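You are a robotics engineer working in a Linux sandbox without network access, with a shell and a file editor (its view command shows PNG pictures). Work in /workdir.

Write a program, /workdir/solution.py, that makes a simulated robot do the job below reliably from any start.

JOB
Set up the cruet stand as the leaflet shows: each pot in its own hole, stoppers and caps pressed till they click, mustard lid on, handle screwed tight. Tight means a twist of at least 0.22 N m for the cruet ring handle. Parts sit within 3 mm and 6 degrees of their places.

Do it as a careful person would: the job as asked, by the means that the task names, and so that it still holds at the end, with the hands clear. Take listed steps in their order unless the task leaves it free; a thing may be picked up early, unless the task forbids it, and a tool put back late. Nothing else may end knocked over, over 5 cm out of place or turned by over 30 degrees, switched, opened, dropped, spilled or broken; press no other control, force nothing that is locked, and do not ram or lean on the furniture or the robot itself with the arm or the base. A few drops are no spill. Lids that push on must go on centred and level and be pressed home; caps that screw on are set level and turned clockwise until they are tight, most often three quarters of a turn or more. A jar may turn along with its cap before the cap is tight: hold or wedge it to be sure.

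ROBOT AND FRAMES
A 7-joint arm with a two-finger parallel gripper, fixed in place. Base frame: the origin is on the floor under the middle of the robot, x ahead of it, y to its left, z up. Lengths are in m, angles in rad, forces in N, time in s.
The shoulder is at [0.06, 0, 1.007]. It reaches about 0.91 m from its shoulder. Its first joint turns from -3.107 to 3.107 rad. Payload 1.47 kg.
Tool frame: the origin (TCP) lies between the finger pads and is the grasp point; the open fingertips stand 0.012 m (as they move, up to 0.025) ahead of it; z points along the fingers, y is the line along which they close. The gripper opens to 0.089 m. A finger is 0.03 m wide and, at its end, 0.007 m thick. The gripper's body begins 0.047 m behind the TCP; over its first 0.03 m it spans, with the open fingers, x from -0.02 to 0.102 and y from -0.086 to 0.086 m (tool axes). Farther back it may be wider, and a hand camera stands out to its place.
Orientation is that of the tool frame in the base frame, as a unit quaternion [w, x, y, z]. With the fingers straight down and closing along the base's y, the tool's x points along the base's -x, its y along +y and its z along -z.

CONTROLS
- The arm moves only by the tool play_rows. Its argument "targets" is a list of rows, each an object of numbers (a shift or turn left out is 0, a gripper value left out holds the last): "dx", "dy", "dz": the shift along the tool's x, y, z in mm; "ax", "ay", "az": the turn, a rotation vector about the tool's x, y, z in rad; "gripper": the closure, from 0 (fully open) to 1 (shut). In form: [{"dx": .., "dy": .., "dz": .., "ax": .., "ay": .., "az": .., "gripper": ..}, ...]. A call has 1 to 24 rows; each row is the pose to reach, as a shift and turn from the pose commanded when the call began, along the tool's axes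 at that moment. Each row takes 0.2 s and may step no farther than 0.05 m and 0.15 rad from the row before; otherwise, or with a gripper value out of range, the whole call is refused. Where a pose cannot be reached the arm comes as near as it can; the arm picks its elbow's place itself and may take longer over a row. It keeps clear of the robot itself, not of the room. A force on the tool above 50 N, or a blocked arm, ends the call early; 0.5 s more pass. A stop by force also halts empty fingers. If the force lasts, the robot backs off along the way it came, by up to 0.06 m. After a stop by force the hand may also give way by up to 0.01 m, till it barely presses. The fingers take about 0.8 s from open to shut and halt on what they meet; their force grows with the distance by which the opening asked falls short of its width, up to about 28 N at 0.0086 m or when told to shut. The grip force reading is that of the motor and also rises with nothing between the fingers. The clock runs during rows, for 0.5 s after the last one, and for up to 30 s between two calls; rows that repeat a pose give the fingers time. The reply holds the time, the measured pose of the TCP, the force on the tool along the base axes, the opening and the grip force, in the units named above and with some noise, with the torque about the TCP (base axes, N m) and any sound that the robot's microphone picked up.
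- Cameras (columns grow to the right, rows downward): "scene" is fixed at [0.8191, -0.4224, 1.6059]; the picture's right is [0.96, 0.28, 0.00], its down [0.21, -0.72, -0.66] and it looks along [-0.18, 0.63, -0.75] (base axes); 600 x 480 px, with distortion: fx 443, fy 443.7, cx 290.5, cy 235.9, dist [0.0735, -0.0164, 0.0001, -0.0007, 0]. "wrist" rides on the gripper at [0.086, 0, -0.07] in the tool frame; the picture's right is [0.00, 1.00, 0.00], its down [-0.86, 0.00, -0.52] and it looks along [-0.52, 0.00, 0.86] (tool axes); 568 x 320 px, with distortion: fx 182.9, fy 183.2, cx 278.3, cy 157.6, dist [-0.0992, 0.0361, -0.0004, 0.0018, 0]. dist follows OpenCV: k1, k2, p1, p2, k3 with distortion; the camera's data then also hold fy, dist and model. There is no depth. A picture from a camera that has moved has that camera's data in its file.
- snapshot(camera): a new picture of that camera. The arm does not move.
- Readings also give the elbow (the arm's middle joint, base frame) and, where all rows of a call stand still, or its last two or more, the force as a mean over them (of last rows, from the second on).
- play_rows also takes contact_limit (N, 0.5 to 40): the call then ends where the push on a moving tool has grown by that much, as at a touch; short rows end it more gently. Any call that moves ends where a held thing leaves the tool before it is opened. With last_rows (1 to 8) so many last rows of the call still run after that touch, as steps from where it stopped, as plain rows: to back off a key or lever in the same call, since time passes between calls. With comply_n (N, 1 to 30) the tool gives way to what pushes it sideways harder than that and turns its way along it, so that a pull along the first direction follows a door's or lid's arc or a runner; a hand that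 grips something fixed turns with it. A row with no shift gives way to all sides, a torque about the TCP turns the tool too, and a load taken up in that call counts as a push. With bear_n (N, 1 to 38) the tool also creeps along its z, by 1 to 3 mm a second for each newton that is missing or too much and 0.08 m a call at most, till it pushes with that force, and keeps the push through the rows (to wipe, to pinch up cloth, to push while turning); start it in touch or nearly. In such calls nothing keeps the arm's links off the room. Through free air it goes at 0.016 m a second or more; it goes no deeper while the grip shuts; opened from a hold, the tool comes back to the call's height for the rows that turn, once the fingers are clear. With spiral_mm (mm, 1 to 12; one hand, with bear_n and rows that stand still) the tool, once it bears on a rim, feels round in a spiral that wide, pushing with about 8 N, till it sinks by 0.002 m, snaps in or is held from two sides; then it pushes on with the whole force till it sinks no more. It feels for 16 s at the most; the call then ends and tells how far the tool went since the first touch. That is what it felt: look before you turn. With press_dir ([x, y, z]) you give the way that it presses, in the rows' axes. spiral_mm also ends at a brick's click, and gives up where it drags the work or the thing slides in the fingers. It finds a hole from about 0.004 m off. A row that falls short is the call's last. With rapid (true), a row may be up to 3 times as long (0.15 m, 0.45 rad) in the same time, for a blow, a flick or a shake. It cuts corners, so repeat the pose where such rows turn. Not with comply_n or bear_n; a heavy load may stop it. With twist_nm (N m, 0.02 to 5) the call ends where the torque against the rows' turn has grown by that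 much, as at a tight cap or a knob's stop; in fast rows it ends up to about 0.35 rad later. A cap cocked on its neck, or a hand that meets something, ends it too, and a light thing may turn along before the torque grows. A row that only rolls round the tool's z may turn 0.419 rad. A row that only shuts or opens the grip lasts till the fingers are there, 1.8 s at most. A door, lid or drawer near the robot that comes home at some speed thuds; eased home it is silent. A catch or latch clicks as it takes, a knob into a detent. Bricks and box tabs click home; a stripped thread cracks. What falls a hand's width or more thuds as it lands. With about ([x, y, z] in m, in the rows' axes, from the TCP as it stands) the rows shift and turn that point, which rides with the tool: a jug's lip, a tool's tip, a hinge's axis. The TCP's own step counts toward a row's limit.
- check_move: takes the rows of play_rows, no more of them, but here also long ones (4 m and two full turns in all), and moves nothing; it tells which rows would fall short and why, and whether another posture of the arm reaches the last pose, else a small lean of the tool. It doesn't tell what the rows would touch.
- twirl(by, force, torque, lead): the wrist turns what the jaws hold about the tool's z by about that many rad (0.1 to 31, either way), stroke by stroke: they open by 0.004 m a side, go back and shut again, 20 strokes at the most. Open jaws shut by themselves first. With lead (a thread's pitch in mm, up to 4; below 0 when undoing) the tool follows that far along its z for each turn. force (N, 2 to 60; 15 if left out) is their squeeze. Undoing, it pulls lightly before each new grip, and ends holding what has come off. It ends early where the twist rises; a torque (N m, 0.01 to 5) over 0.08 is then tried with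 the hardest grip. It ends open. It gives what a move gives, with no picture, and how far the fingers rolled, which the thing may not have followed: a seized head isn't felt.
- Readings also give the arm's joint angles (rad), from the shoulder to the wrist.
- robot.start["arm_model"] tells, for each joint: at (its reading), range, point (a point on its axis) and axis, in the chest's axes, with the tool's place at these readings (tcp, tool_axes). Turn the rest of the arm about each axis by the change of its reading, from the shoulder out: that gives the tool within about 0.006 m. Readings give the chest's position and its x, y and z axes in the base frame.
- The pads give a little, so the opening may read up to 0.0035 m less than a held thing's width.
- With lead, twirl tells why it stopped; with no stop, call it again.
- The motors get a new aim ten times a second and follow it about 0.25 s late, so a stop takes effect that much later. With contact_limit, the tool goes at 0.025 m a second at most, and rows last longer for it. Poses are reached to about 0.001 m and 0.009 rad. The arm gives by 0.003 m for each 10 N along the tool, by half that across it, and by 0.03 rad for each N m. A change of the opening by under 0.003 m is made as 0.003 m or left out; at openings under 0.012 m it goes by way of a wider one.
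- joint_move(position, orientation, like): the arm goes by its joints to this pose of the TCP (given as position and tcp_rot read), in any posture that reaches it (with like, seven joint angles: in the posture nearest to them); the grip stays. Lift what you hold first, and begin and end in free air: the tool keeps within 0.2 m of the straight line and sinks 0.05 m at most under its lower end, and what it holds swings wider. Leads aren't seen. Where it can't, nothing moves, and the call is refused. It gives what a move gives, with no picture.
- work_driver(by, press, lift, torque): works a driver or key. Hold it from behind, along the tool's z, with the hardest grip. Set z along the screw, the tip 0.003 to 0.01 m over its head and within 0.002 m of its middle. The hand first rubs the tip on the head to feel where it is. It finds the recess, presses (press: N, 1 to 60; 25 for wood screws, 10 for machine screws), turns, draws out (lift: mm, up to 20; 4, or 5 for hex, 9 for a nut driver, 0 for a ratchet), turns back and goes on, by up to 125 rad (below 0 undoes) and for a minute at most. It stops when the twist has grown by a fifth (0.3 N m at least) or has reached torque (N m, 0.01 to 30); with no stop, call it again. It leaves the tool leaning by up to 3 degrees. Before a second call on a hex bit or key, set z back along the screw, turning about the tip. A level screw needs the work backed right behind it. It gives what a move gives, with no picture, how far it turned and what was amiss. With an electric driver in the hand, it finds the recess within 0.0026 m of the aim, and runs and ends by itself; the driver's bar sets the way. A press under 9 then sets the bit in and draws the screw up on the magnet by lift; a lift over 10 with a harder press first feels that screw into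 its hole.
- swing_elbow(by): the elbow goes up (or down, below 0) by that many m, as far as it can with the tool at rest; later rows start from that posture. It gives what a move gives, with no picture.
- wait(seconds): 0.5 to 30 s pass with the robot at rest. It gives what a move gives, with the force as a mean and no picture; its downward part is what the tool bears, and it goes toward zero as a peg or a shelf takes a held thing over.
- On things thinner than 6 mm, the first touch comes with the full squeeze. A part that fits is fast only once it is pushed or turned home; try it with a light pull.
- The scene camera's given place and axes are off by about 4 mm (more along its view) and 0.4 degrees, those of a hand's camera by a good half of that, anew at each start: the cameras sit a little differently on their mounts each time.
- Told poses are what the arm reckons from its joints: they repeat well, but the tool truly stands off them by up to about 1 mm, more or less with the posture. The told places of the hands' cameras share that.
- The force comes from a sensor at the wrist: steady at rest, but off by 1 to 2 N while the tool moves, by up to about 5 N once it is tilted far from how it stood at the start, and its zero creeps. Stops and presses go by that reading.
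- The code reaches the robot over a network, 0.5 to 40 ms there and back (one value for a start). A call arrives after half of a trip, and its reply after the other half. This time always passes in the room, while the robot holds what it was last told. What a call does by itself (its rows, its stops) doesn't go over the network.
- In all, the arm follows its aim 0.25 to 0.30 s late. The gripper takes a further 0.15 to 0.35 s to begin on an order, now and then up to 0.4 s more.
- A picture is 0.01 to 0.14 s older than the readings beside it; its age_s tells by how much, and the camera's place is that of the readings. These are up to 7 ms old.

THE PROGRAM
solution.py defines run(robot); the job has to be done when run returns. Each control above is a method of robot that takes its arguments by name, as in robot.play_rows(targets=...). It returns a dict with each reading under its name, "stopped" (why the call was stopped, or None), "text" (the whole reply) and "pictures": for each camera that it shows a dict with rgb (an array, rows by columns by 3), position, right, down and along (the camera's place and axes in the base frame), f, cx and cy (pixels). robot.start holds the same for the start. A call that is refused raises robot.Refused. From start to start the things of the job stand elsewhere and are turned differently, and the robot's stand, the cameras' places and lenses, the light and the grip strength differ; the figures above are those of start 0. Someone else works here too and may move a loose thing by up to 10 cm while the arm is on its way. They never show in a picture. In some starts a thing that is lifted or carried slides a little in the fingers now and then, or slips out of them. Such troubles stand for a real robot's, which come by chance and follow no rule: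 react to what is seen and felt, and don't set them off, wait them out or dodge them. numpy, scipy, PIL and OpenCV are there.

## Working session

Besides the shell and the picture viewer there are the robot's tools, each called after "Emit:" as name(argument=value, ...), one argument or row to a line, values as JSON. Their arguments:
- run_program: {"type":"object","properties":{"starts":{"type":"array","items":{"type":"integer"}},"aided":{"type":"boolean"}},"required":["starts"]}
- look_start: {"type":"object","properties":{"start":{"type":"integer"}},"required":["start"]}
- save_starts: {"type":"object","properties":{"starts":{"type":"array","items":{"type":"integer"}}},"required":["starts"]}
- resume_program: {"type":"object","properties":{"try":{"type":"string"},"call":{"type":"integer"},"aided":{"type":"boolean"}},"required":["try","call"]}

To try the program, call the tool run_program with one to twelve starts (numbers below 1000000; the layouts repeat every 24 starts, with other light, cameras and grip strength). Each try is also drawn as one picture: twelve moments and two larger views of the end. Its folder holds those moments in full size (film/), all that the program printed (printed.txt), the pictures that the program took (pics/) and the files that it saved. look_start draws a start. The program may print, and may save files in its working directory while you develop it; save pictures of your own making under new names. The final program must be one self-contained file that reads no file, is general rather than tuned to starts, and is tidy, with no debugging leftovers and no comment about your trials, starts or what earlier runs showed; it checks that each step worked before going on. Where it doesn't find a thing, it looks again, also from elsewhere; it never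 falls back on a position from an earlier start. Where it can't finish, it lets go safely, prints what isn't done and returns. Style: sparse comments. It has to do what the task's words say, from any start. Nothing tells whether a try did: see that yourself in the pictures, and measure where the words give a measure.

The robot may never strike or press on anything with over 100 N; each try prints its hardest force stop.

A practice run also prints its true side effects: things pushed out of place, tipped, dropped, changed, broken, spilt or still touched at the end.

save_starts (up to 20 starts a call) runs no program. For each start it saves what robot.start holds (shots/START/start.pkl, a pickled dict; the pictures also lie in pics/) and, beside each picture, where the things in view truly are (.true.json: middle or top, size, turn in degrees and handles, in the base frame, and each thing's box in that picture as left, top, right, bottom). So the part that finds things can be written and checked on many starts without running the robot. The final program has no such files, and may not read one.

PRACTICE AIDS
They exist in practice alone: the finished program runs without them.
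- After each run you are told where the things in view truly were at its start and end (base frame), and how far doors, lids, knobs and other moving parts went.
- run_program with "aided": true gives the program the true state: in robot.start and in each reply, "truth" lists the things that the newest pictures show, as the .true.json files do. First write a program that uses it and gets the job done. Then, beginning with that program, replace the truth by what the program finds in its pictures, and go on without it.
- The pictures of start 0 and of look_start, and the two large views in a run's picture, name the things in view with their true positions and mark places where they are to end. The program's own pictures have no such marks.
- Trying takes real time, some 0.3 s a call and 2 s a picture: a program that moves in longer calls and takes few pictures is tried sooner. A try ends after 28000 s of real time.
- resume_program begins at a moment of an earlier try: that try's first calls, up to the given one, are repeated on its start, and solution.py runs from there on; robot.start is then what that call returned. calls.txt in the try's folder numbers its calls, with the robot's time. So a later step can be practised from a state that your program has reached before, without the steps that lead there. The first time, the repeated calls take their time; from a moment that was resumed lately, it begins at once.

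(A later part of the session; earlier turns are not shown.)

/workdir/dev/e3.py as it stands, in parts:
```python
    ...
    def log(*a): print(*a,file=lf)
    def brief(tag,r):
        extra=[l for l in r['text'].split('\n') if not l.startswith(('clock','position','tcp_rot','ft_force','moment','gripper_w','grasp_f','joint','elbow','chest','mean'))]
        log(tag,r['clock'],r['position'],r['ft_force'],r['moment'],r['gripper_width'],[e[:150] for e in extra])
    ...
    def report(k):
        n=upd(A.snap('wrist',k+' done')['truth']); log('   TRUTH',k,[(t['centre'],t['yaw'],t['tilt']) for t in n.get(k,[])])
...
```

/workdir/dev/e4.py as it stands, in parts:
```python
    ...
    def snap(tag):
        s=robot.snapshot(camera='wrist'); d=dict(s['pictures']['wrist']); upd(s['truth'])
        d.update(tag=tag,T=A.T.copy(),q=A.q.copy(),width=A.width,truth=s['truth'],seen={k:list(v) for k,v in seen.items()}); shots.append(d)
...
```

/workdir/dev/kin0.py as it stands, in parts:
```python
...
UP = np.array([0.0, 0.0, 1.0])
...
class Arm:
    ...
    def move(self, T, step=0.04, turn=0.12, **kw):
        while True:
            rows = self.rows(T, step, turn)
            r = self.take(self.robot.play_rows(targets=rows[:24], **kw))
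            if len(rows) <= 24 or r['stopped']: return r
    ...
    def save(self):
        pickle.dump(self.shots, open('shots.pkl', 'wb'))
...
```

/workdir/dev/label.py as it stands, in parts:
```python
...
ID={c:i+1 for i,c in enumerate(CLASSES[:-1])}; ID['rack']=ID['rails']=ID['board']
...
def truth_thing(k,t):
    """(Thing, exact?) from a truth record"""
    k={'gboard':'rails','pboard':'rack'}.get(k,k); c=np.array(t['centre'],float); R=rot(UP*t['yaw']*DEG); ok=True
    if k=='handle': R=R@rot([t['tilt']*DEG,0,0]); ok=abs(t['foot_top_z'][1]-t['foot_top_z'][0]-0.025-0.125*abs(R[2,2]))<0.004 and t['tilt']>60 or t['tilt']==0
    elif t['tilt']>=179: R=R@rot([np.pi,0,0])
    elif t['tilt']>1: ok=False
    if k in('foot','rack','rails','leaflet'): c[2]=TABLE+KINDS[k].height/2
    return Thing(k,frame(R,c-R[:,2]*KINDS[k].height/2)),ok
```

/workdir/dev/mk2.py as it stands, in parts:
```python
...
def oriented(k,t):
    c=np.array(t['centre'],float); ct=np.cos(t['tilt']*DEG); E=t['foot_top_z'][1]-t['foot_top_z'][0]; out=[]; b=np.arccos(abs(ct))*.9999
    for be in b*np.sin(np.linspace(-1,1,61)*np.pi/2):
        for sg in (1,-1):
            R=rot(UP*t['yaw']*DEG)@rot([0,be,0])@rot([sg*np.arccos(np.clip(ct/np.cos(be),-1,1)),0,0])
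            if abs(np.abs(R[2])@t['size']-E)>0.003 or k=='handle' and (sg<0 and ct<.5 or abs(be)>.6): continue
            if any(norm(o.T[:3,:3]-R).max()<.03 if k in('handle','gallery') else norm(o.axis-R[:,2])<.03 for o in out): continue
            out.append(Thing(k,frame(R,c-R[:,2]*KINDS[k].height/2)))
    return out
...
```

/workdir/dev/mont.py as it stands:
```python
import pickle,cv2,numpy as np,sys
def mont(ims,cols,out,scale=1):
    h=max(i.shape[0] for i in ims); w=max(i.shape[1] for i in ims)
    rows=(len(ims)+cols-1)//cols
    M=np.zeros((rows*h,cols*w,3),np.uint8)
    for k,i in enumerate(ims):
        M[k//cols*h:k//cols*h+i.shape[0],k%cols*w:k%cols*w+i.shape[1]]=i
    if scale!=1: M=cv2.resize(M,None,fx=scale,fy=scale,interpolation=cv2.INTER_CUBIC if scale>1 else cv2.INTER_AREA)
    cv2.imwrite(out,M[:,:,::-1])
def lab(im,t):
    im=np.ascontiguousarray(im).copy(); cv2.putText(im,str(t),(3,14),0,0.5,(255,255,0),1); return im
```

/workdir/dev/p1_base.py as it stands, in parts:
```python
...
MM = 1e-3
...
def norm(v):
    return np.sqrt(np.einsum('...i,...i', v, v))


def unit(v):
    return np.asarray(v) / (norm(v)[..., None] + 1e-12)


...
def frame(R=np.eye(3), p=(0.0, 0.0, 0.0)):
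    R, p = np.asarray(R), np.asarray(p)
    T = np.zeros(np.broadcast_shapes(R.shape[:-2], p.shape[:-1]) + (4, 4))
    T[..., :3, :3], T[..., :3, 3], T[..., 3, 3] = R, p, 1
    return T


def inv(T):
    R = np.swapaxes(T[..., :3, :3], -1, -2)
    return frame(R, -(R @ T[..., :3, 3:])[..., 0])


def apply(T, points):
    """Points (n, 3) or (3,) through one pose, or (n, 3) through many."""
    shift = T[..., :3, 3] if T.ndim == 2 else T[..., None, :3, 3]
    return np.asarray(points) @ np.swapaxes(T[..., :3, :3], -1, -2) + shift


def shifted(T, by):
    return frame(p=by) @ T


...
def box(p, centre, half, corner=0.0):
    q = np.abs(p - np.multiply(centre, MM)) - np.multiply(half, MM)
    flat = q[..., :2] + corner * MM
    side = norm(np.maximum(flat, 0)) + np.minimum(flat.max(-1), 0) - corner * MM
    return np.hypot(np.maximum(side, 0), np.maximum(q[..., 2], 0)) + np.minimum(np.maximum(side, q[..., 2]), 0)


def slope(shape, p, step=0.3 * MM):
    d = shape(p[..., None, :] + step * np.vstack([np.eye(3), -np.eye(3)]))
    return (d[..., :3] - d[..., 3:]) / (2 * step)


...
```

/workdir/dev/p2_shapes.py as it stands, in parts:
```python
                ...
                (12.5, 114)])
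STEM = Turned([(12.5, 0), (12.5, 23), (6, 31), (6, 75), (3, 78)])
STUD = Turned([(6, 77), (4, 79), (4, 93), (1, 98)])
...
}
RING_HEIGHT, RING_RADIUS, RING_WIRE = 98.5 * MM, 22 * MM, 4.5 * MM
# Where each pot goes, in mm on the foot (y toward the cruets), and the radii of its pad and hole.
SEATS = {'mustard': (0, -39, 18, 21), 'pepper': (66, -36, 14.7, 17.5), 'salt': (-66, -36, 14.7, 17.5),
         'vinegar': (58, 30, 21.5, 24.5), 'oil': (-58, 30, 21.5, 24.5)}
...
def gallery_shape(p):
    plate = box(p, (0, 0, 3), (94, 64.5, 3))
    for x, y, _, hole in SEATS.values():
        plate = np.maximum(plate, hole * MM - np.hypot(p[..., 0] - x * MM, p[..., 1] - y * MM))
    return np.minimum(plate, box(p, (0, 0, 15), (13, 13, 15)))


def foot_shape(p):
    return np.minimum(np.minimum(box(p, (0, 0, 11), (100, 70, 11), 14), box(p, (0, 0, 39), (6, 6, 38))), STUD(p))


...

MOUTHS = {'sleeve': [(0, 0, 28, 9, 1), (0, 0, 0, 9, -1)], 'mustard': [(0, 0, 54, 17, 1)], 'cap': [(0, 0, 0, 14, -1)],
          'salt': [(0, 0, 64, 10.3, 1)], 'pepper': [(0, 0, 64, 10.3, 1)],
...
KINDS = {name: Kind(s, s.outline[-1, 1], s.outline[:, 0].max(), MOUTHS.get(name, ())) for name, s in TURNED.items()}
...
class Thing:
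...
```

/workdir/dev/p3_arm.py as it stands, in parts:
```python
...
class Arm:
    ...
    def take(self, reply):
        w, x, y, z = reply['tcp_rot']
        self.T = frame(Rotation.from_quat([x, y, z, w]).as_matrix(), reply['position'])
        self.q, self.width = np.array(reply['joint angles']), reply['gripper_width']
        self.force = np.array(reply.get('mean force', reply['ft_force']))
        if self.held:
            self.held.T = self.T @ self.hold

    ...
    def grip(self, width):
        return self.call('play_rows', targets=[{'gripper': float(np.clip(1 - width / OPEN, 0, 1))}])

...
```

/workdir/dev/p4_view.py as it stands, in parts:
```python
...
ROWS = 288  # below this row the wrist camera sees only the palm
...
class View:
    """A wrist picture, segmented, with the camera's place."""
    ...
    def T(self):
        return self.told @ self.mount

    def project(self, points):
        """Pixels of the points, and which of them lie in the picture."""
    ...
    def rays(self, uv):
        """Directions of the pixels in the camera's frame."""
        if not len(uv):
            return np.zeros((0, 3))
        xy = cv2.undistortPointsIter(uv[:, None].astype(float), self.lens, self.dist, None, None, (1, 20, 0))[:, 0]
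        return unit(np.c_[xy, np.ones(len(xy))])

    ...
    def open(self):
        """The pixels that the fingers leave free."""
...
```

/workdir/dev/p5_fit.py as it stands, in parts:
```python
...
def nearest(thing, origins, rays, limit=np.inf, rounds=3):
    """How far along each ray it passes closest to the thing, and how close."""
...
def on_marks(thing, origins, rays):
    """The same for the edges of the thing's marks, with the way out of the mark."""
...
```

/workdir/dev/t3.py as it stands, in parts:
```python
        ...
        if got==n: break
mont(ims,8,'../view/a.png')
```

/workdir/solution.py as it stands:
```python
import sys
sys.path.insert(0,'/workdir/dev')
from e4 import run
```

View /workdir/view/a.png

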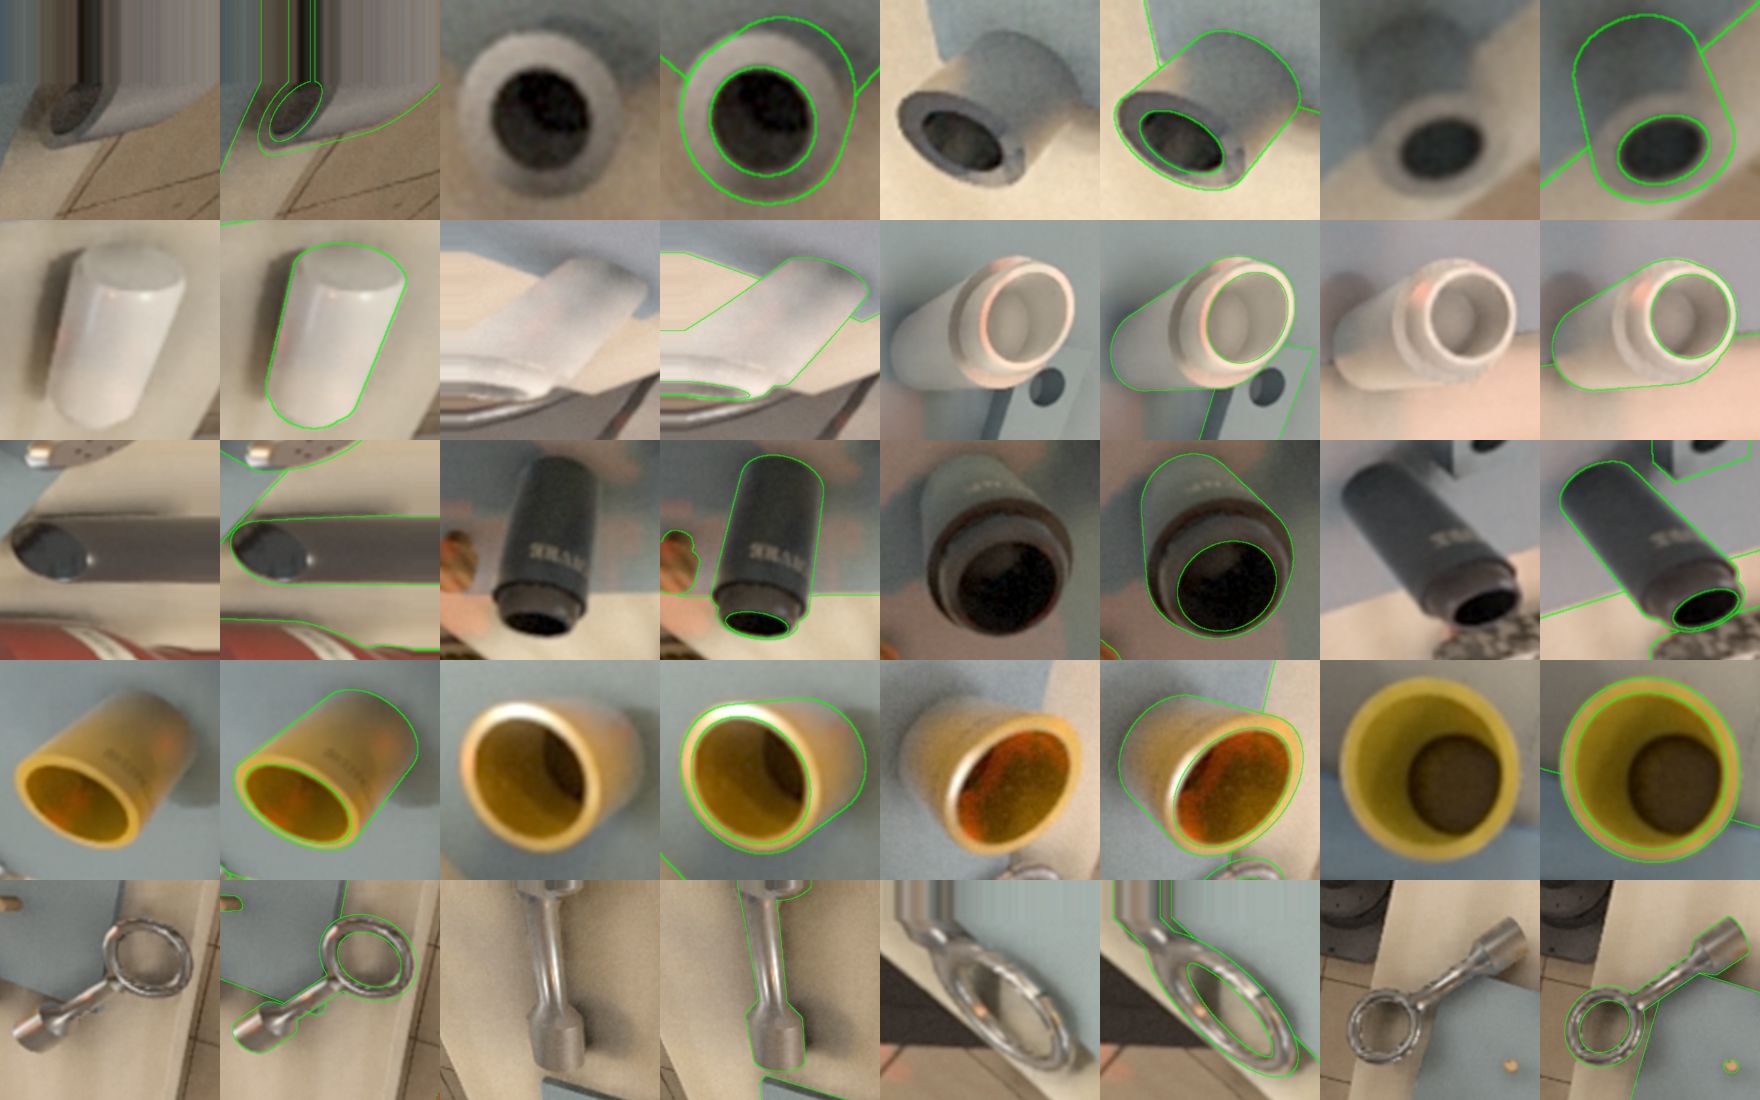

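```bash
cd /workdir/dev; cat > shp.py <<'E'
from label import *
from p5_fit import *
import glob,sys
out={}
for r in sorted(glob.glob('../runs/011_start[371]*')+glob.glob('../runs/012_start*'))[int(sys.argv[1])::2]:
    S=pickle.load(open(r+'/shots.pkl','rb')); F=pickle.load(open(r+'/fitted.pkl','rb')); name=r.split('/')[-1]
    for i,s in enumerate(S):
        if F['own'][i] is None or s['tag'] in('survey','leaflet'): continue
        v=View(s,None,s['T'],s['width'],F['mount']@F['own'][i]); big=cv2.imread(f'../data/{name}_{i:03d}.lab.png',0); im=s['rgb'][:ROWS].astype('f')
        ths=[Thing(e['k'],e['T']) for e in F['I'] if i in e['idx']]
        for th in ths:
            if th.kind in('rack','rails','leaflet') or norm(th.middle-v.T[:3,3])>(.3 if th.kind in('foot','gallery') else .2): continue
            for mark in (0,1):
                m=((big&31)==ID[th.kind])&(big!=255)&((big>=32)|(mark==0))
                if m.sum()<200: continue
                cs=cv2.findContours(m.astype(np.uint8),cv2.RETR_LIST,cv2.CHAIN_APPROX_NONE)[0]; uv=(np.vstack(cs)[::5,0]-1)/3.
                uv=uv[(norm(uv-[284,150])<190)&(uv[:,1]>5)&(uv[:,1]<280)]; uv=uv[v.open[uv[:,1].astype(int),uv[:,0].astype(int)]]
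                if len(uv)<3: continue
                o=v.T[:3,3]; rays=v.rays(uv)@v.T[:3,:3].T
                if mark: t,d,n=on_marks(th,o,rays)
                else: t,d=nearest(th,o,rays); n=slope(th.distance,o+rays*t[:,None])
                n=n-rays*(n*rays).sum(-1,keepdims=True); ok=(np.abs(d)<5e-4)&(norm(n)>.3); n=unit(n)
                if ok.sum()<3: continue
                p=(o+rays*t[:,None]-n*d[:,None])[ok]; n=n[ok]
                offs=np.arange(-3,3.01,.2)*MM; q=v.project(p[:,None]+n[:,None]*offs[:,None])[0].astype('f')
                prof=cv2.remap(im,q[...,0],q[...,1],cv2.INTER_CUBIC); g=norm(np.gradient(ndimage.gaussian_filter1d(prof,1.5,axis=1),axis=1))
                k=g.argmax(1); good=(k>1)&(k<len(offs)-2)&(g.max(1)>2)
                out.setdefault((th.kind,mark),[]).append(np.c_[apply(inv(th.T),p)/MM,n@th.T[:3,:3],offs[k]/MM][good])
pickle.dump({k:np.vstack(v) for k,v in out.items()},open(f'/tmp/shp{sys.argv[1]}.pkl','wb'))
E
export OPENBLAS_NUM_THREADS=1; time (python3 shp.py 0 & python3 shp.py 1; wait)
cat > shp2.py <<'E'
import pickle,numpy as np,cv2
from mont import *
from p2_shapes import *
a,b=[pickle.load(open(f'/tmp/shp{i}.pkl','rb')) for i in (0,1)]; D={k:np.vstack([a[k],b[k]]) for k in a}
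ims=[]
def dens(x,y,lim,sc,base):
    H=np.histogram2d(y,x,bins=(int((lim[3]-lim[2])*sc),int((lim[1]-lim[0])*sc)),range=(lim[2:],lim[:2]))[0]
    H=cv2.GaussianBlur(H,(0,0),1); im=np.repeat((255*np.clip(H/np.percentile(H[H>.02],97),0,1)**.6)[...,None],3,2).astype(np.uint8)
    for u,v in zip(*base): im[int(np.clip((v-lim[2])*sc,0,len(im)-1)),int(np.clip((u-lim[0])*sc,0,im.shape[1]-1))]=(255,0,0)
    return im[::-1]
for k in ('sleeve','mustard','salt','pepper','oil','vinegar','lid','cap','stopper'):
    d=D[k,0]; p=d[:,:3]+d[:,3:6]*d[:,6:]; h=KINDS[k].height/MM
    sc=8 if h<70 else 5
    ims.append(lab(dens(np.hypot(p[:,0],p[:,1]),p[:,2],(0,26,-3,h+4),sc,(np.hypot(d[:,0],d[:,1]),d[:,2])),k))
    if (k,1) in D: print(k,'mark',np.median(D[k,1][:,6]))
    print(k,np.median(d[:,6]))
mont(ims,9,'../view/a.png')
d=D['handle',0]; p=d[:,:3]+d[:,3:6]*d[:,6:]; ims=[dens(p[:,0],p[:,2],(-32,32,-4,130),6,(d[:,0],d[:,2]))]
for k,m in(('gallery',0),('foot',1)):
    d=D[k,m]; p=d[:,:3]+d[:,3:6]*d[:,6:]
    for nme,(x,y,pad,hole) in SEATS.items():
        rr=np.hypot(p[:,0]-x,p[:,1]-y); w=np.abs(rr-(pad if m else hole))<2.5; c=np.array([x,y,pad if m else hole],float)
        for _ in range(20):
            e=p[w,:2]-c[:2]; r=norm(e); res=r-c[2]; W=1/(1+(res/.5)**2); c+=np.linalg.lstsq(np.c_[e/r[:,None],np.ones(len(r))]*W[:,None],res*W,rcond=None)[0]
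        print(k,nme,c.round(2),w.sum())
for k,hx,hy in(('gallery',94,64.5),('foot',100,70)):
    d=D[k,0]
    for nm,w in dict(xp=d[:,0]>hx-.5,xm=d[:,0]<-hx+.5,yp=d[:,1]>hy-.5,ym=d[:,1]<-hy+.5).items(): print(k,nm,np.median(d[w&(d[:,2]>3),6]),np.median(d[w&(d[:,2]<3),6]))
d=D['foot',0]; d=d[d[:,2]>30]; p=d[:,:3]+d[:,3:6]*d[:,6:]; ims.append(dens(np.hypot(p[:,0],p[:,1]),p[:,2],(0,14,28,104),9,(np.hypot(d[:,0],d[:,1]),d[:,2])))
d=D['foot',0]; d=d[d[:,2]<30]; p=d[:,:3]+d[:,3:6]*d[:,6:]; ims.append(dens(np.abs(p[:,0]),np.abs(p[:,1]),(60,106,30,76),9,(np.abs(d[:,0]),np.abs(d[:,1]))))
mont(ims,3,'../view/b.png')
E
python3 shp2.py
```

```text
sleeve mark -0.1999999999999975
sleeve 2.6645352591003757e-15
mustard mark -0.5999999999999979
mustard -0.1999999999999975
salt mark 2.6645352591003757e-15
salt -0.1999999999999975
pepper mark 0.20000000000000284
pepper -0.5999999999999979
oil mark 2.6645352591003757e-15
oil -0.1999999999999975
vinegar mark 0.20000000000000284
vinegar -0.3999999999999977
lid -0.1999999999999975
cap -0.3999999999999977
stopper -0.1999999999999975
gallery mustard [ -0.01 -38.18  20.98] 5826
gallery pepper [ 65.99 -35.61  17.45] 5231
gallery salt [-65.99 -35.61  17.45] 4927
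gallery vinegar [58.02 30.47 24.56] 6142
gallery oil [-58.    30.33  24.51] 5733
foot mustard [ -0.01 -38.78  18.04] 6845
foot pepper [ 65.8  -35.99  14.7 ] 5981
foot salt [-66.17 -35.91  14.7 ] 6349
foot vinegar [57.91 29.9  21.51] 7144
foot oil [-58.03  29.89  21.56] 8996
gallery xp -0.1999999999999975 -0.799999999999998
gallery xm -0.3999999999999977 -0.5999999999999979
gallery yp -0.799999999999998 -0.9999999999999982
gallery ym 0.30000000000000293 0.20000000000000284
foot xp -0.9999999999999982 -1.1999999999999984
foot xm -0.5999999999999979 -1.3999999999999986
foot yp -0.9999999999999982 -1.5999999999999988
foot ym -0.9999999999999982 -1.5999999999999988
real	0m8.500s
user	0m15.476s
sys	0m0.323s
```

View /workdir/view/a.png

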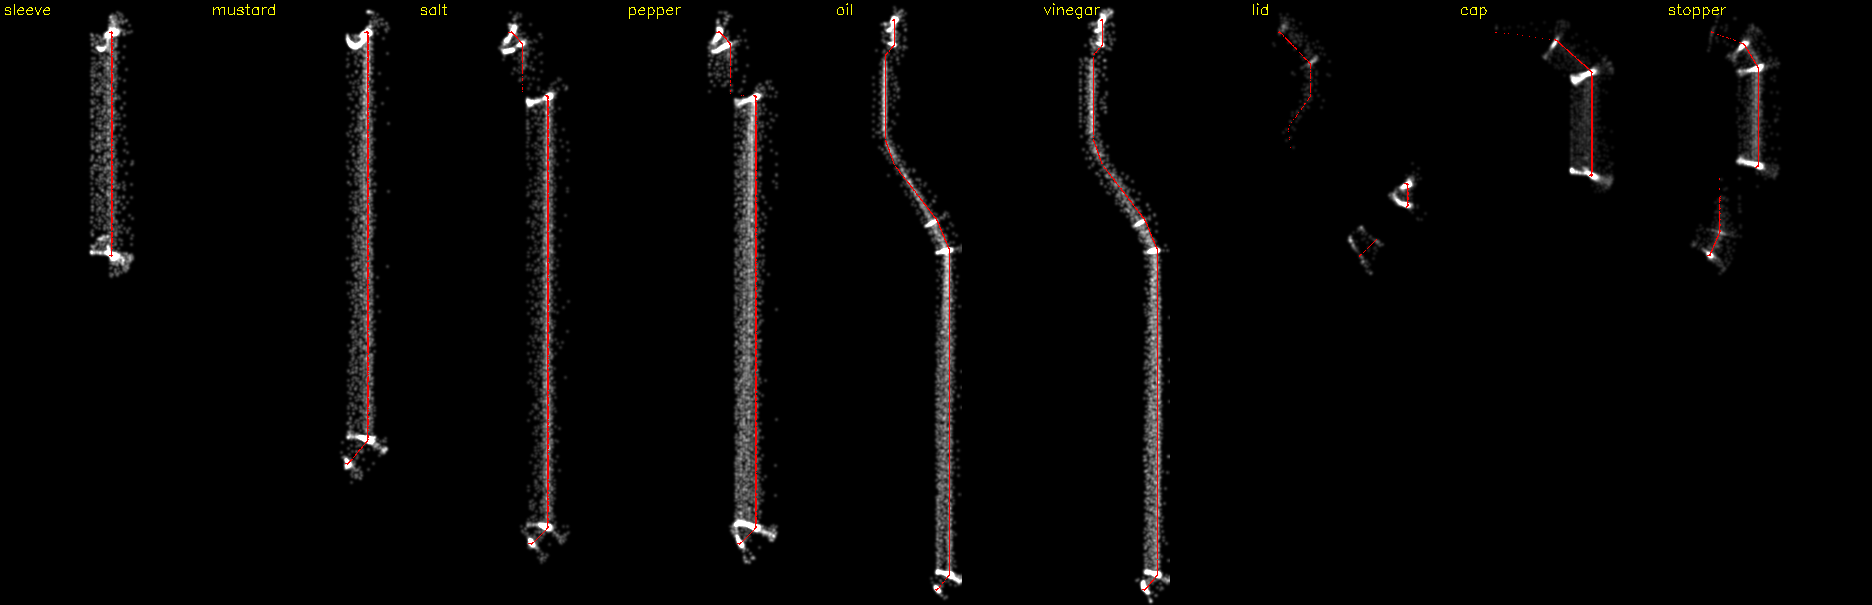

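View /workdir/view/b.png

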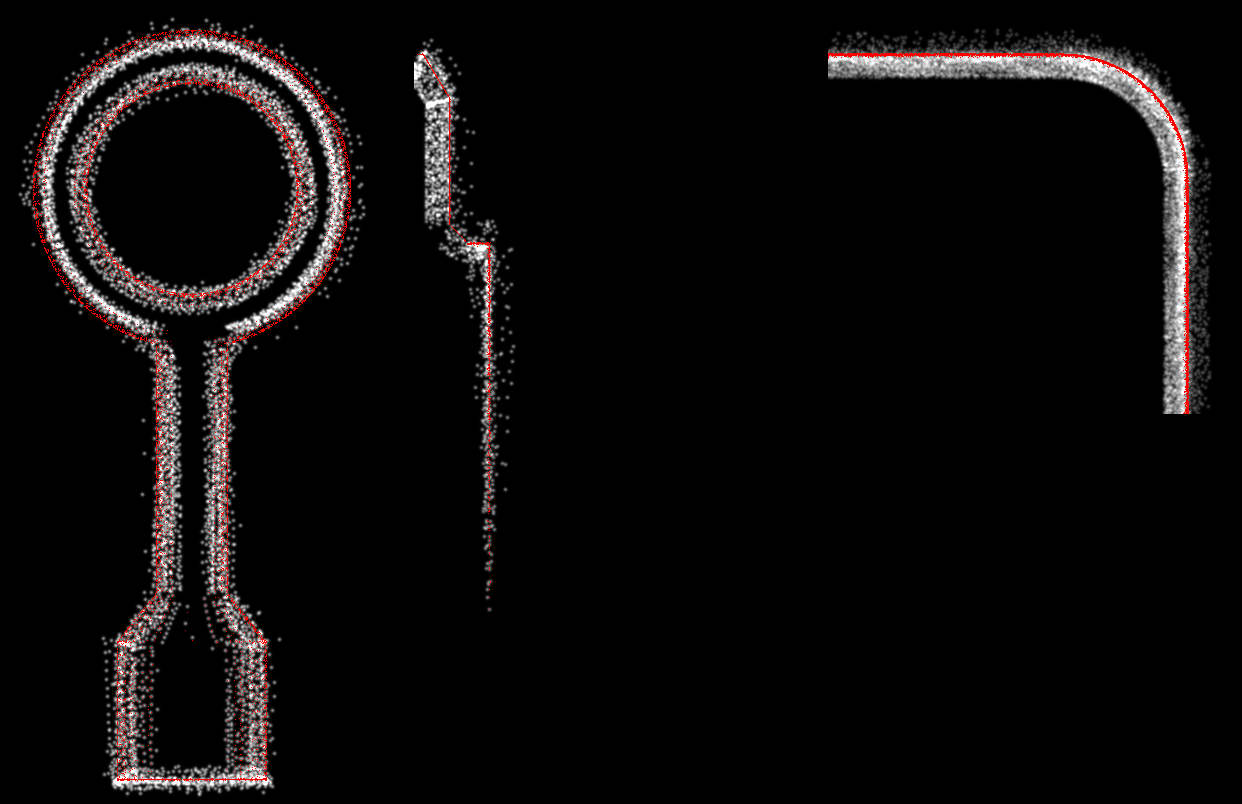

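```bash
cd /workdir/dev; python3 - <<'E'
import re
s=open('p2_shapes.py').read()
s=s.replace("98.5 * MM, 22 * MM, 4.5 * MM","98.5 * MM, 22 * MM, 4 * MM").replace("'mustard': (0, -39, 18, 21)","'mustard': (0, -38.7, 18, 21)")
s=s.replace("box(p, (0, 0, 3), (94, 64.5, 3))","box(p, (0, -1, 3), (93.7, 64.2, 3))").replace("(100, 70, 11), 14)","(99.3, 69.3, 11), 13.5)").replace("(0, 0, 54, 17, 1)","(0, 0, 54, 16.5, 1)")
s=s.replace("(6, 31), (6, 75), (3, 78)","(5.8, 31), (5.8, 75), (3, 78)")
open('p2_shapes.py','w').write(s)
s=open('label.py').read()
s=s.replace("    return Thing(k,frame(R,c-R[:,2]*KINDS[k].height/2)),ok","    if k=='gallery': c=c+R[:,1]*MM\n    return Thing(k,frame(R,c-R[:,2]*KINDS[k].height/2)),ok")
open('label.py','w').write(s)
s=open('mk2.py').read()
s=s.replace("out.append(Thing(k,frame(R,c-R[:,2]*KINDS[k].height/2)))","out.append(Thing(k,frame(R,c-R[:,2]*KINDS[k].height/2+R[:,1]*MM*(k=='gallery'))))")
open('mk2.py','w').write(s)
E
cat ../nets/n2.log | tail -5; cat e3.py; ls ../runs
export OPENBLAS_NUM_THREADS=1; (python3 mk2.py ../nets/n2.pkl 0 own > /tmp/m0.txt 2>&1 & python3 mk2.py ../nets/n2.pkl 1 own > /tmp/m1.txt 2>&1; wait; nohup python3 train.py ../nets/n3.pkl 24000 0.002 2 ../nets/n2.pkl > ../nets/n3.log 2>&1) > /dev/null 2>&1 &
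```

```text
7000 loss 0.3811 edge 0.3063 624s
7500 loss 0.3637 edge 0.3044 671s
8000 loss 0.3296 edge 0.2896 717s
8500 loss 0.3112 edge 0.2850 761s
9000 loss 0.2934 edge 0.2818 806s
import os,pickle
from p2_shapes import *
import kin0
NAMES={'cruet stand foot':'foot','cruet spacer sleeve':'sleeve','cruet gallery plate':'gallery','stoneware oil cruet':'oil','stoneware vinegar cruet':'vinegar','china salt pot':'salt','china pepper pot':'pepper','stoneware mustard pot':'mustard','mustard pot lid':'lid','cruet stopper':'stopper','shaker cap':'cap','cruet ring handle':'handle','cruet gallery board':'gboard','cruet pot board':'pboard','cruet stand leaflet':'leaflet'}
def run(robot):
    start=int(os.getcwd().split('start')[-1])
    A=kin0.Arm(robot); lf=open('log.txt','w',buffering=1)
    def log(*a): print(*a,file=lf)
    def brief(tag,r):
        extra=[l for l in r['text'].split('\n') if not l.startswith(('clock','position','tcp_rot','ft_force','moment','gripper_w','grasp_f','joint','elbow','chest','mean'))]
        log(tag,r['clock'],r['position'],r['ft_force'],r['moment'],r['gripper_width'],[e[:150] for e in extra])
    th={}
    def upd(tr):
        new={}
        for t in tr: new.setdefault(NAMES[t['name']],[]).append(t)
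        for k,v in new.items():
            if k not in('cap','stopper') or k not in th: th[k]=v
        return new
    upd(robot.start['truth']); C=lambda k,i=0: np.array(th[k][i]['centre'])
    def report(k):
        n=upd(A.snap('wrist',k+' done')['truth']); log('   TRUTH',k,[(t['centre'],t['yaw'],t['tilt']) for t in n.get(k,[])])
    def go(T):
        q,e=A.kin.solve(T)
        try:
            t0=A.r['clock'];q0=A.q;A.jmove(T); log('  jm %.1fs dq %.2f err'%(A.r['clock']-t0,np.abs(A.q-q0).max()),np.round(A.q-q,2)) if np.abs(A.q-q).max()>0.05 else 0
        except robot.Refused: log('refused',np.round(A.q,2),np.round(q,2)); A.move(T)
    def pick(k,c,yaw,z,w):
        R=tool_rot(yaw)
        go(frame(R,[c[0],c[1],max(z+0.09,0.95)])); A.grip(w)
        A.move(frame(R,[c[0],c[1],z+0.05])); A.snap('wrist',k+' pre')
        A.move(frame(R,[c[0],c[1],z]),step=0.015); A.move(frame(R,[c[0],c[1],z]))
        r=A.grip(0.0); brief(k+' grasp',r); off=A.T[:3,3]-c
        A.move(frame(R,[c[0],c[1],0.99])); A.snap('wrist',k+' held')
        return R.T@off*[1,0,1]
    def put(k,g,yaw,off,rise,w,limit=5,press=False,err=0):
        R=tool_rot(yaw); p=g+R@off+err*1e-3*np.array([0.6,0.8,0])
        go(frame(R,[p[0],p[1],max(0.99,p[2]+rise+0.03)])); A.snap('wrist',k+' over')
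        T=frame(R,p+UP*(rise+0.004)); A.move(T); A.move(T); A.snap('wrist',k+' above')
        log(k,'aim',np.round(p,4))
        r=A.move(frame(R,p-UP*0.002),step=0.003,contact_limit=limit); brief(k+' down',r)
        if A.T[2,3]>p[2]+(0.005 if press else 0.003):
            A.snap('wrist',k+' stuck')
            r=A.take(robot.play_rows(targets=[{}]*3,bear_n=8,spiral_mm=5)); brief(k+' spiral',r)
            T=A.T.copy();T[2,3]=p[2]-0.002
            r=A.move(T,step=0.003,contact_limit=limit,comply_n=2); brief(k+' down2',r)
        if press:
            T=A.T.copy();T[2,3]-=0.02
            r=A.move(T,step=0.002,contact_limit=30); brief(k+' push',r)
        A.snap('wrist',k+' in')
        r=A.grip(w); brief(k+' open',r)
        top=A.T.copy()
        A.move(shifted(A.T,UP*0.06)); report(k)
        if press:
            A.grip(0.0)
            A.move(frame(R,[g[0],g[1],g[2]+0.024+0.025]))
            r=A.move(frame(R,[g[0],g[1],g[2]+0.01]),step=0.002,contact_limit=40); brief(k+' press',r)
            A.move(shifted(A.T,UP*0.07)); A.grip(w); report(k)
        T=A.T.copy();T[2,3]=0.99;A.move(T); A.save()
    if start==2:
        cam=robot.start['pictures']['scene']
        d=unit(unit(np.array([0.06,0,1.1])-cam['position'])*0.45+cam['along']); P=cam['position']+0.26*d
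        for k,i,yaw,z,w in (('mustard',0,0.0,0.805,0.07),('stopper',0,1.5,0.791,0.05)):
            c=C(k,i)
            pick(k,c,yaw,z,w); H=A.T.copy()
            go(frame(tool_rot(0.8),[0.35,0.25,1.0]));go(frame(tool_rot(0.0),[0.42,0.0,1.15]))
            z0=unit(np.cross(d,UP)); z0*=np.sign(z0@(P-np.array([0.06,0,1.0])))
            for j,lean in enumerate((0,0.7,1.3,0,-0.8)):
                zz=unit(z0*np.cos(lean)-d*np.sin(lean)); x=unit(d-zz*(d@zz)); T=frame(np.c_[x,np.cross(zz,x),zz],P-zz*0.03)
                go(T) if j==0 else A.move(T)
                A.take(robot.wait(seconds=0.5)); A.snap('scene',k)
            go(frame(tool_rot(0.0),[0.42,0.0,1.15]));go(frame(tool_rot(0.8),[0.35,0.25,1.0]));go(H)
            A.move(frame(H[:3,:3],[c[0],c[1],z]),step=0.02);A.grip(w);A.move(H);A.save()
        return
    err={1:0,25:1.2,49:2.5}.get(start,0)
    fy=np.radians(th['foot'][0]['yaw']); F=frame(rot(UP*fy),C('foot')*[1,1,0]+UP*TABLE)
    G=lambda x,y,z: apply(F,np.array([x,y,z])*MM)
    off=pick('sleeve',C('sleeve'),0.0,0.787,0.05); put('sleeve',G(0,0,36),0.3,off,0.078,0.045,err=err)
    gy=np.radians(th['gallery'][0]['yaw'])
    off=pick('gallery',C('gallery'),gy+np.pi/2,0.795,0.05); put('gallery',G(0,0,65),fy+np.pi/2,off,0.05,0.045,err=err)
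    for k,z,w,hc in (('mustard',0.811,0.056,27),('pepper',0.812,0.049,32),('salt',0.812,0.049,32)):
        off=pick(k,C(k),0.8 if k!='mustard' else 0,z,w+0.01); put(k,G(*SEATS[k][:2],22+hc),fy+np.pi/2 if k=='mustard' else fy+np.pi/2,off,0.036,w,err=err)
    for i,k in enumerate(('pepper','salt')):
        off=pick('cap',C('cap',i),0.8 if i else 2.2,0.7765,0.05); put('cap',C(k)+UP*0.033,fy+np.pi/2,off,0.009,0.05,press=True,err=err)
    for k in ('vinegar','oil'):
        off=pick(k,C(k),0.8,C(k)[2]+0.018,0.066); put(k,G(*SEATS[k][:2],22+57),fy+np.pi/2,off,0.08,0.06,err=err)
    for i,k in enumerate(('vinegar','oil')):
        off=pick('stopper',C('stopper',i),0.8,0.7845,0.045); put('stopper',C(k)+UP*(0.057+0.003),fy+np.pi/2,off,0.013,0.04,press=True,err=err)
    # handle
    t=th['handle'][0]; hd=np.radians(t['yaw']-90); ti=np.radians(t['tilt']); a=level(hd)*np.sin(ti)+UP*np.cos(ti)
    base=C('handle')-a*0.0625
    y=level(hd+np.pi/2); b=np.cross(y,a); b*=-np.sign(b[2]); al=np.radians(40)
    z=-a*np.cos(al)+b*np.sin(al); x=np.cross(y,z)
    if x[2]<0: x,y=-x,-y
    R=np.c_[x,y,z]; corner=R@np.array([-0.015,0,0.025]); p=base+a*0.052; p[2]=TABLE+0.002; p=p-corner
    T=frame(R,p); go(shifted(T,UP*0.15)); A.grip(0.035); A.move(shifted(T,UP*0.04)); A.snap('wrist','handle pre')
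    r=A.move(T,step=0.005,contact_limit=5); brief('handle at',r); brief('handle grasp',A.grip(0))
    H=inv(A.T)@frame(swing(UP,a),base); H[1,3]=0
    A.move(shifted(A.T,UP*0.2)); A.snap('wrist','handle held')
    best=None
    for ang in np.arange(0,360,5)*DEG:
        T=frame(rot(UP*ang),G(0,0,80))@inv(H); s=T[:3,2]@F[:3,1]
        if best is None or s>best[0]: best=(s,T)
    T=shifted(best[1],err*1e-3*np.array([0.6,0.8,0])); log('handle aim',T[:3,3])
    go(shifted(T,UP*0.12)); A.snap('wrist','handle over');A.move(shifted(T,UP*0.024));A.move(shifted(T,UP*0.024)); A.snap('wrist','handle above'); A.snap('scene')
    r=A.move(shifted(T,-UP*0.002),step=0.003,contact_limit=5); brief('handle down',r); report('handle')
    A.grip(0.03); report('handle')
    A.move(A.T@frame(p=[0,0,-0.06])); A.move(shifted(A.T,UP*0.12)); report('handle');A.snap('scene'); A.save()
    t=th['handle'][0]; R=tool_rot(np.radians(t['yaw'])); c=C('handle')
    if np.cos(np.radians(t['yaw'])-0.5)<0: R=tool_rot(np.radians(t['yaw'])+np.pi)
    go(frame(R,c+UP*0.14)); A.snap('wrist','handle top'); A.move(frame(R,c+UP*0.062),step=0.01,contact_limit=5); brief('ring',A.grip(0)); report('handle')
    r=A.move(shifted(A.T,-UP*0.01),step=0.002,contact_limit=5); brief('ring down',r)
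    for i in range(3):
        r=A.take(robot.twirl(by=12,force=28,torque=0.35,lead=2)); brief('twirl',r); log(r['text'].split('\n')[-1]); report('handle'); A.save()
    A.grip(0.04); A.move(shifted(A.T,UP*0.08)); report('handle'); report('foot'); A.snap('scene'); A.save()
003_start2
004_start2
005_start2
006_start2
007_start2
008_start1
008_start121
008_start25
008_start49
008_start73
008_start97
009_start1
009_start2
009_start25
009_start49
010_start0
010_start15
010_start3
010_start7
011_start0
011_start15
011_start3
011_start7
012_start240
012_start242
012_start248
012_start249
012_start252
012_start254
012_start256
012_start257
012_start258
012_start259
012_start261
012_start262
```

```bash
cd /workdir/runs; for s in 1 25 49; do echo == $s; grep -n -A60 "handle at" 009_start$s/log.txt | cut -c1-330 | head -32; done; cat 009_start1/calls.txt | head -50; cat ../dev/kin0.py | sed -n 45,97p
```

```text
== 1
87:handle at 414.9 [0.3643, 0.1356, 0.8087] [-0.3, -0.3, 0.2] [0.04, -0.05, 0.01] 0.0348 ['the wrist leant on something, up to 57 N', 'hardest press of base, trunk or arm so far: 56 N', 'stops so far: 1', 'stopped in row 6: the arm was blocked (hand on something outside); the commanded pose is now the measured one']
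88-handle grasp 416.3 [0.3641, 0.1358, 0.8086] [-0.4, 0.0, 0.4] [0.03, -0.06, 0.03] 0.0 ['hardest press of base, trunk or arm so far: 56 N', 'stops so far: 1']
89-handle aim [0.43137919 0.20505121 0.88391629]
90-handle down 424.9 [0.431, 0.2051, 0.8826] [-0.4, 0.4, -0.1] [-0.02, -0.06, -0.06] 0.0 ['hardest press of base, trunk or arm so far: 56 N', 'stops so far: 1']
91-   TRUTH handle [([0.355, 0.133, 0.749], 153.0, 95)]
92-   TRUTH handle [([0.355, 0.133, 0.749], 153.0, 95)]
93-   TRUTH handle [([0.355, 0.133, 0.749], 153.0, 95)]
94-ring 439.6 [0.3541, 0.1328, 0.8108] [-0.3, 0.2, 0.5] [-0.04, -0.04, -0.01] 0.0 ['hardest press of base, trunk or arm so far: 56 N', 'stops so far: 1']
95-   TRUTH handle [([0.355, 0.133, 0.749], 153.0, 95)]
96-ring down 441.3 [0.3547, 0.1328, 0.8012] [-1.0, 0.3, -0.1] [-0.05, -0.16, -0.01] 0.0 ['hardest press of base, trunk or arm so far: 56 N', 'stops so far: 1']
97-twirl 443.4 [0.3547, 0.1328, 0.8013] [-1.1, 0.2, 0.1] [-0.04, -0.17, -0.01] 0.0 ['hardest press of base, trunk or arm so far: 56 N', 'stops so far: 1', 'fingers rolled: 0.0', 'strokes: 0', 'stopped: the jaws are shut, and hold nothing']
98-stopped: the jaws are shut, and hold nothing
99-   TRUTH handle [([0.355, 0.133, 0.749], 153.0, 95)]
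100-twirl 445.5 [0.3547, 0.1328, 0.8013] [-0.9, 0.2, -0.2] [-0.03, -0.14, -0.01] 0.0 ['hardest press of base, trunk or arm so far: 56 N', 'stops so far: 1', 'fingers rolled: 0.0', 'strokes: 0', 'stopped: the jaws are shut, and hold nothing']
101-stopped: the jaws are shut, and hold nothing
102-   TRUTH handle [([0.355, 0.133, 0.749], 153.0, 95)]
103-twirl 447.6 [0.3547, 0.1328, 0.8013] [-0.9, 0.3, 0.0] [-0.04, -0.14, -0.01] 0.0 ['hardest press of base, trunk or arm so far: 56 N', 'stops so far: 1', 'fingers rolled: 0.0', 'strokes: 0', 'stopped: the jaws are shut, and hold nothing']
104-stopped: the jaws are shut, and hold nothing
105-   TRUTH handle [([0.355, 0.133, 0.749], 153.0, 95)]
106-   TRUTH handle [([0.355, 0.133, 0.749], 153.0, 95)]
107-   TRUTH foot [([0.473, 0.247, 0.789], -43.0, 0)]
== 25
86:handle at 402.9 [0.3562, 0.134, 0.7758] [-0.4, 0.4, -0.4] [-0.07, -0.03, 0.08] 0.0348 ["stopped in row 9: the force on the tool changed by as much as was asked; the commanded pose now lies on the row's line, as far along as the tool got"]
87-handle grasp 404.3 [0.3566, 0.1343, 0.7759] [-0.2, 0.2, -0.3] [-0.04, -0.02, 0.05] 0.0111 []
88-handle aim [0.45460106 0.22899689 0.88203248]
89-handle down 412.6 [0.4554, 0.2289, 0.8992] [0.5, -1.1, -0.3] [0.05, 0.12, 0.14] 0.0111 ["stopped in row 5: the force on the tool changed by as much as was asked; the commanded pose now lies on the row's line, as far along as the tool got"]
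90-   TRUTH handle [([0.474, 0.25, 0.899], 140.0, 1)]
91-   TRUTH handle [([0.471, 0.248, 0.888], 142.0, 0)]
92-   TRUTH handle [([0.471, 0.248, 0.888], 142.0, 0)]
93-ring 428.2 [0.4711, 0.2476, 0.9509] [1.0, 0.4, 0.1] [0.05, 0.01, 0.02] 0.0081 []
94-   TRUTH handle [([0.471, 0.248, 0.888], 142.0, 0)]
95-ring down 429.3 [0.4711, 0.2476, 0.9509] [0.3, -0.1, 0.6] [0.04, 0.01, 0.03] 0.0081 ["stopped in row 3: the force on the tool changed by as much as was asked; the commanded pose now lies on the row's line, as far along as the tool got"]
96-twirl 477.2 [0.4713, 0.2473, 0.9492] [0.4, -0.1, 0.1] [0.01, 0.05, 0.03] 0.0147 ['fingers rolled: 12.008', 'strokes: 5']
97-strokes: 5
98-   TRUTH handle [([0.471, 0.248, 0.887], -6.0, 0)]
99-twirl 536.6 [0.4709, 0.2471, 0.948] [0.3, 0.1, 0.1] [-0.02, 0.03, 0.01] 0.0147 ['fingers rolled: 12.008', 'strokes: 6']
100-strokes: 6
101-   TRUTH handle [([0.471, 0.248, 0.887], 27.0, 0)]
102-twirl 578.3 [0.4715, 0.2476, 0.9464] [0.5, 0.1, -0.1] [-0.02, 0.07, 0.01] 0.0147 ['fingers rolled: 12.008', 'strokes: 5']
103-strokes: 5
104-   TRUTH handle [([0.471, 0.248, 0.887], -121.0, 0)]
105-   TRUTH handle [([0.471, 0.248, 0.887], -121.0, 0)]
106-   TRUTH foot [([0.471, 0.248, 0.789], -43.0, 0)]
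== 49
92:handle at 412.4 [0.3556, 0.1395, 0.8119] [2.6, -2.1, 2.8] [0.38, 0.07, -0.41] 0.0347 ["stopped in row 2: the force on the tool changed by as much as was asked; the commanded pose now lies on the row's line, as far along as the tool got"]
93-handle grasp 413.7 [0.3555, 0.1394, 0.8121] [2.6, -2.1, 2.6] [0.34, 0.08, -0.41] 0.0 []
94-handle aim [0.42855245 0.20522133 0.88331786]
95-handle down 423.8 [0.4281, 0.2046, 0.8814] [-1.4, 2.7, 2.8] [-0.52, 0.02, -0.32] 0.0 []
96-   TRUTH handle []
97-   TRUTH handle []
98-   TRUTH handle []
99-ring 436.6 [0.354, 0.1335, 0.8118] [0.2, 0.2, 0.3] [-0.03, 0.03, 0.0] 0.0 []
100-   TRUTH handle []
101-ring down 438.3 [0.3543, 0.1336, 0.8015] [0.3, 0.2, 0.4] [-0.04, 0.04, 0.0] 0.0 []
102-twirl 440.3 [0.3543, 0.1336, 0.8017] [0.1, 0.4, 0.5] [-0.06, 0.02, 0.0] 0.0 ['fingers rolled: 0.0', 'strokes: 0', 'stopped: the jaws are shut, and hold nothing']
103-stopped: the jaws are shut, and hold nothing
104-   TRUTH handle []
105-twirl 442.4 [0.3543, 0.1336, 0.8017] [0.2, 0.2, 0.4] [-0.04, 0.03, 0.0] 0.0 ['fingers rolled: 0.0', 'strokes: 0', 'stopped: the jaws are shut, and hold nothing']
106-stopped: the jaws are shut, and hold nothing
107-   TRUTH handle []
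108-twirl 444.5 [0.3543, 0.1337, 0.8017] [0.4, 0.3, 0.3] [-0.06, 0.05, 0.0] 0.0 ['fingers rolled: 0.0', 'strokes: 0', 'stopped: the jaws are shut, and hold nothing']
109-stopped: the jaws are shut, and hold nothing
110-   TRUTH handle []
111-   TRUTH handle []
112-   TRUTH foot []
1 6.0 s joint_move
2 7.4 s play_rows
3 8.6 s play_rows
4 8.6 s snapshot
5 9.9 s play_rows
6 10.7 s play_rows
7 12.6 s play_rows
8 14.6 s play_rows
9 14.6 s snapshot
10 22.0 s joint_move
11 22.0 s snapshot
12 23.2 s play_rows
13 24.0 s play_rows
14 24.0 s snapshot
15 29.4 s play_rows
16 30.7 s play_rows
17 30.7 s snapshot
18 31.9 s play_rows
19 32.9 s play_rows
20 32.9 s snapshot
21 34.2 s play_rows
22 41.0 s joint_move
23 42.1 s play_rows
24 44.1 s play_rows
25 44.1 s snapshot
26 45.5 s play_rows
27 47.0 s play_rows
28 48.4 s play_rows
29 50.0 s play_rows
30 50.0 s snapshot
31 52.4 s joint_move
32 52.4 s snapshot
33 53.7 s play_rows
34 55.2 s play_rows
35 55.3 s snapshot
36 57.8 s play_rows
37 57.8 s snapshot
38 65.1 s play_rows
39 66.0 s play_rows
40 66.0 s snapshot
41 67.4 s play_rows
42 68.4 s play_rows
43 68.4 s snapshot
44 69.5 s play_rows
45 71.1 s joint_move
46 72.3 s play_rows
47 74.2 s play_rows
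48 74.2 s snapshot
49 75.6 s play_rows
50 76.4 s play_rows
        for k in range(it):
            F, pts, axs = self.fk(q)
            e = np.concatenate([T[:, :3, 3] - F[:, :3, 3], 0.3 * rotvec(T[:, :3, :3] @ F[:, :3, :3].transpose(0, 2, 1))], 1)
            J = np.concatenate([np.cross(axs, F[:, None, :3, 3] - pts), 0.3 * axs], 2).transpose(0, 2, 1)
            dq = (J.transpose(0, 2, 1) @ np.linalg.solve(J @ J.transpose(0, 2, 1) + 4e-4 * np.eye(6), e[..., None]))[..., 0]
            dq *= np.minimum(1, 0.4 / (np.abs(dq).max(1, keepdims=True) + 1e-9))
            q = q + dq
            q[:, 6] = (q[:, 6] + np.pi) % (2 * np.pi) - np.pi
            q = np.clip(q, self.lim[:, 0] + 0.03, self.lim[:, 1] - 0.03)
        return q, np.linalg.norm(e, axis=1)
    def solve(self, T):
        p = T[:3, 3] - 0.2 * T[:3, 2]
        a = np.arctan2(p[1], p[0] - 0.06)
        seeds = np.array([[a, 0.2, 0, 1.7, r, 1.2, s] for r in (0, 1.2, -1.2) for s in (-2, 0, 2)])
        q, e = self.ik(np.tile(T, (len(seeds), 1, 1)), seeds)
        c = e * 1000 + np.abs(q[:, 2]) + 0.3 * np.abs(q[:, 4]) + 0.1*np.abs(q[:, 6])
        i = np.argmin(c)
        return q[i], e[i]

class Arm:
    def __init__(self, robot):
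        self.robot = robot; self.kin = Kin(robot.start); self.take(robot.start); self.shots = []
    def take(self, r):
        if 'position' in r:
            w, x, y, z = r['tcp_rot']
            self.T = frame(Rotation.from_quat([x, y, z, w]).as_matrix(), r['position'])
            self.q = np.array(r['joint angles']); self.r = r
        return r
    def rows(self, T, step=0.04, turn=0.12):
        D = inv(self.T) @ T
        d, a = D[:3, 3], rotvec(D[:3, :3])
        n = int(max(1, np.ceil(np.linalg.norm(d) / step), np.ceil(np.linalg.norm(a) / turn)))
        return [dict(zip(('dx', 'dy', 'dz', 'ax', 'ay', 'az'), map(float, np.r_[d * 1000, a] * (i + 1) / n))) for i in range(n)]
    def move(self, T, step=0.04, turn=0.12, **kw):
        while True:
            rows = self.rows(T, step, turn)
            r = self.take(self.robot.play_rows(targets=rows[:24], **kw))
            if len(rows) <= 24 or r['stopped']: return r
    def jmove(self, T):
        q, e = self.kin.solve(T)
        x, y, z, w = Rotation.from_matrix(T[:3, :3]).as_quat()
        return self.take(self.robot.joint_move(position=[float(v) for v in T[:3, 3]], orientation=[float(w), float(x), float(y), float(z)], like=[float(v) for v in q]))
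    def grip(self, width):
        return self.take(self.robot.play_rows(targets=[{'gripper': float(np.clip(1 - width / 0.0888, 0, 1))}]))
    def snap(self, cam='wrist', tag=''):
        s = self.robot.snapshot(camera=cam)
        d = dict(s['pictures'][cam]); d.update(cam=cam, tag=tag, T=self.T.copy(), q=self.q.copy(), width=self.r['gripper_width'], truth=s.get('truth'))
        self.shots.append(d)
        return d
    def save(self):
        pickle.dump(self.shots, open('shots.pkl', 'wb'))
    def truth(self):
        return self.robot.snapshot(camera='scene')['truth']
```

```bash
cd /workdir/dev; python3 - <<'E'
s=open('e3.py').read()
a=s.index("    for k,z,w,hc in (('mustard'"); b=s.index("    # handle")
s=s[:a]+s[b:]
s=s.replace("err={1:0,25:1.2,49:2.5}.get(start,0)","err=0")
a=s.index("    r=A.move(shifted(A.T,-UP*0.01),step=0.002,contact_limit=5); brief('ring down'")
s=s[:a]+'''    A.snap('scene'); log('MARK')
    for i in range(2):
        r=A.take(robot.twirl(by=8,force=28,torque=0.35,lead=2)); brief('twirl',r); report('handle'); report('gallery'); report('foot')
    A.grip(0.04); A.move(shifted(A.T,UP*0.08)); report('handle'); report('foot'); A.snap('scene'); A.save()
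'''
open('e5.py','w').write(s)
E
cd ..; sed -i 's/from e4 import run/from e5 import run/' solution.py; cat solution.py
```

```text
import sys
sys.path.insert(0,'/workdir/dev')
from e5 import run
```

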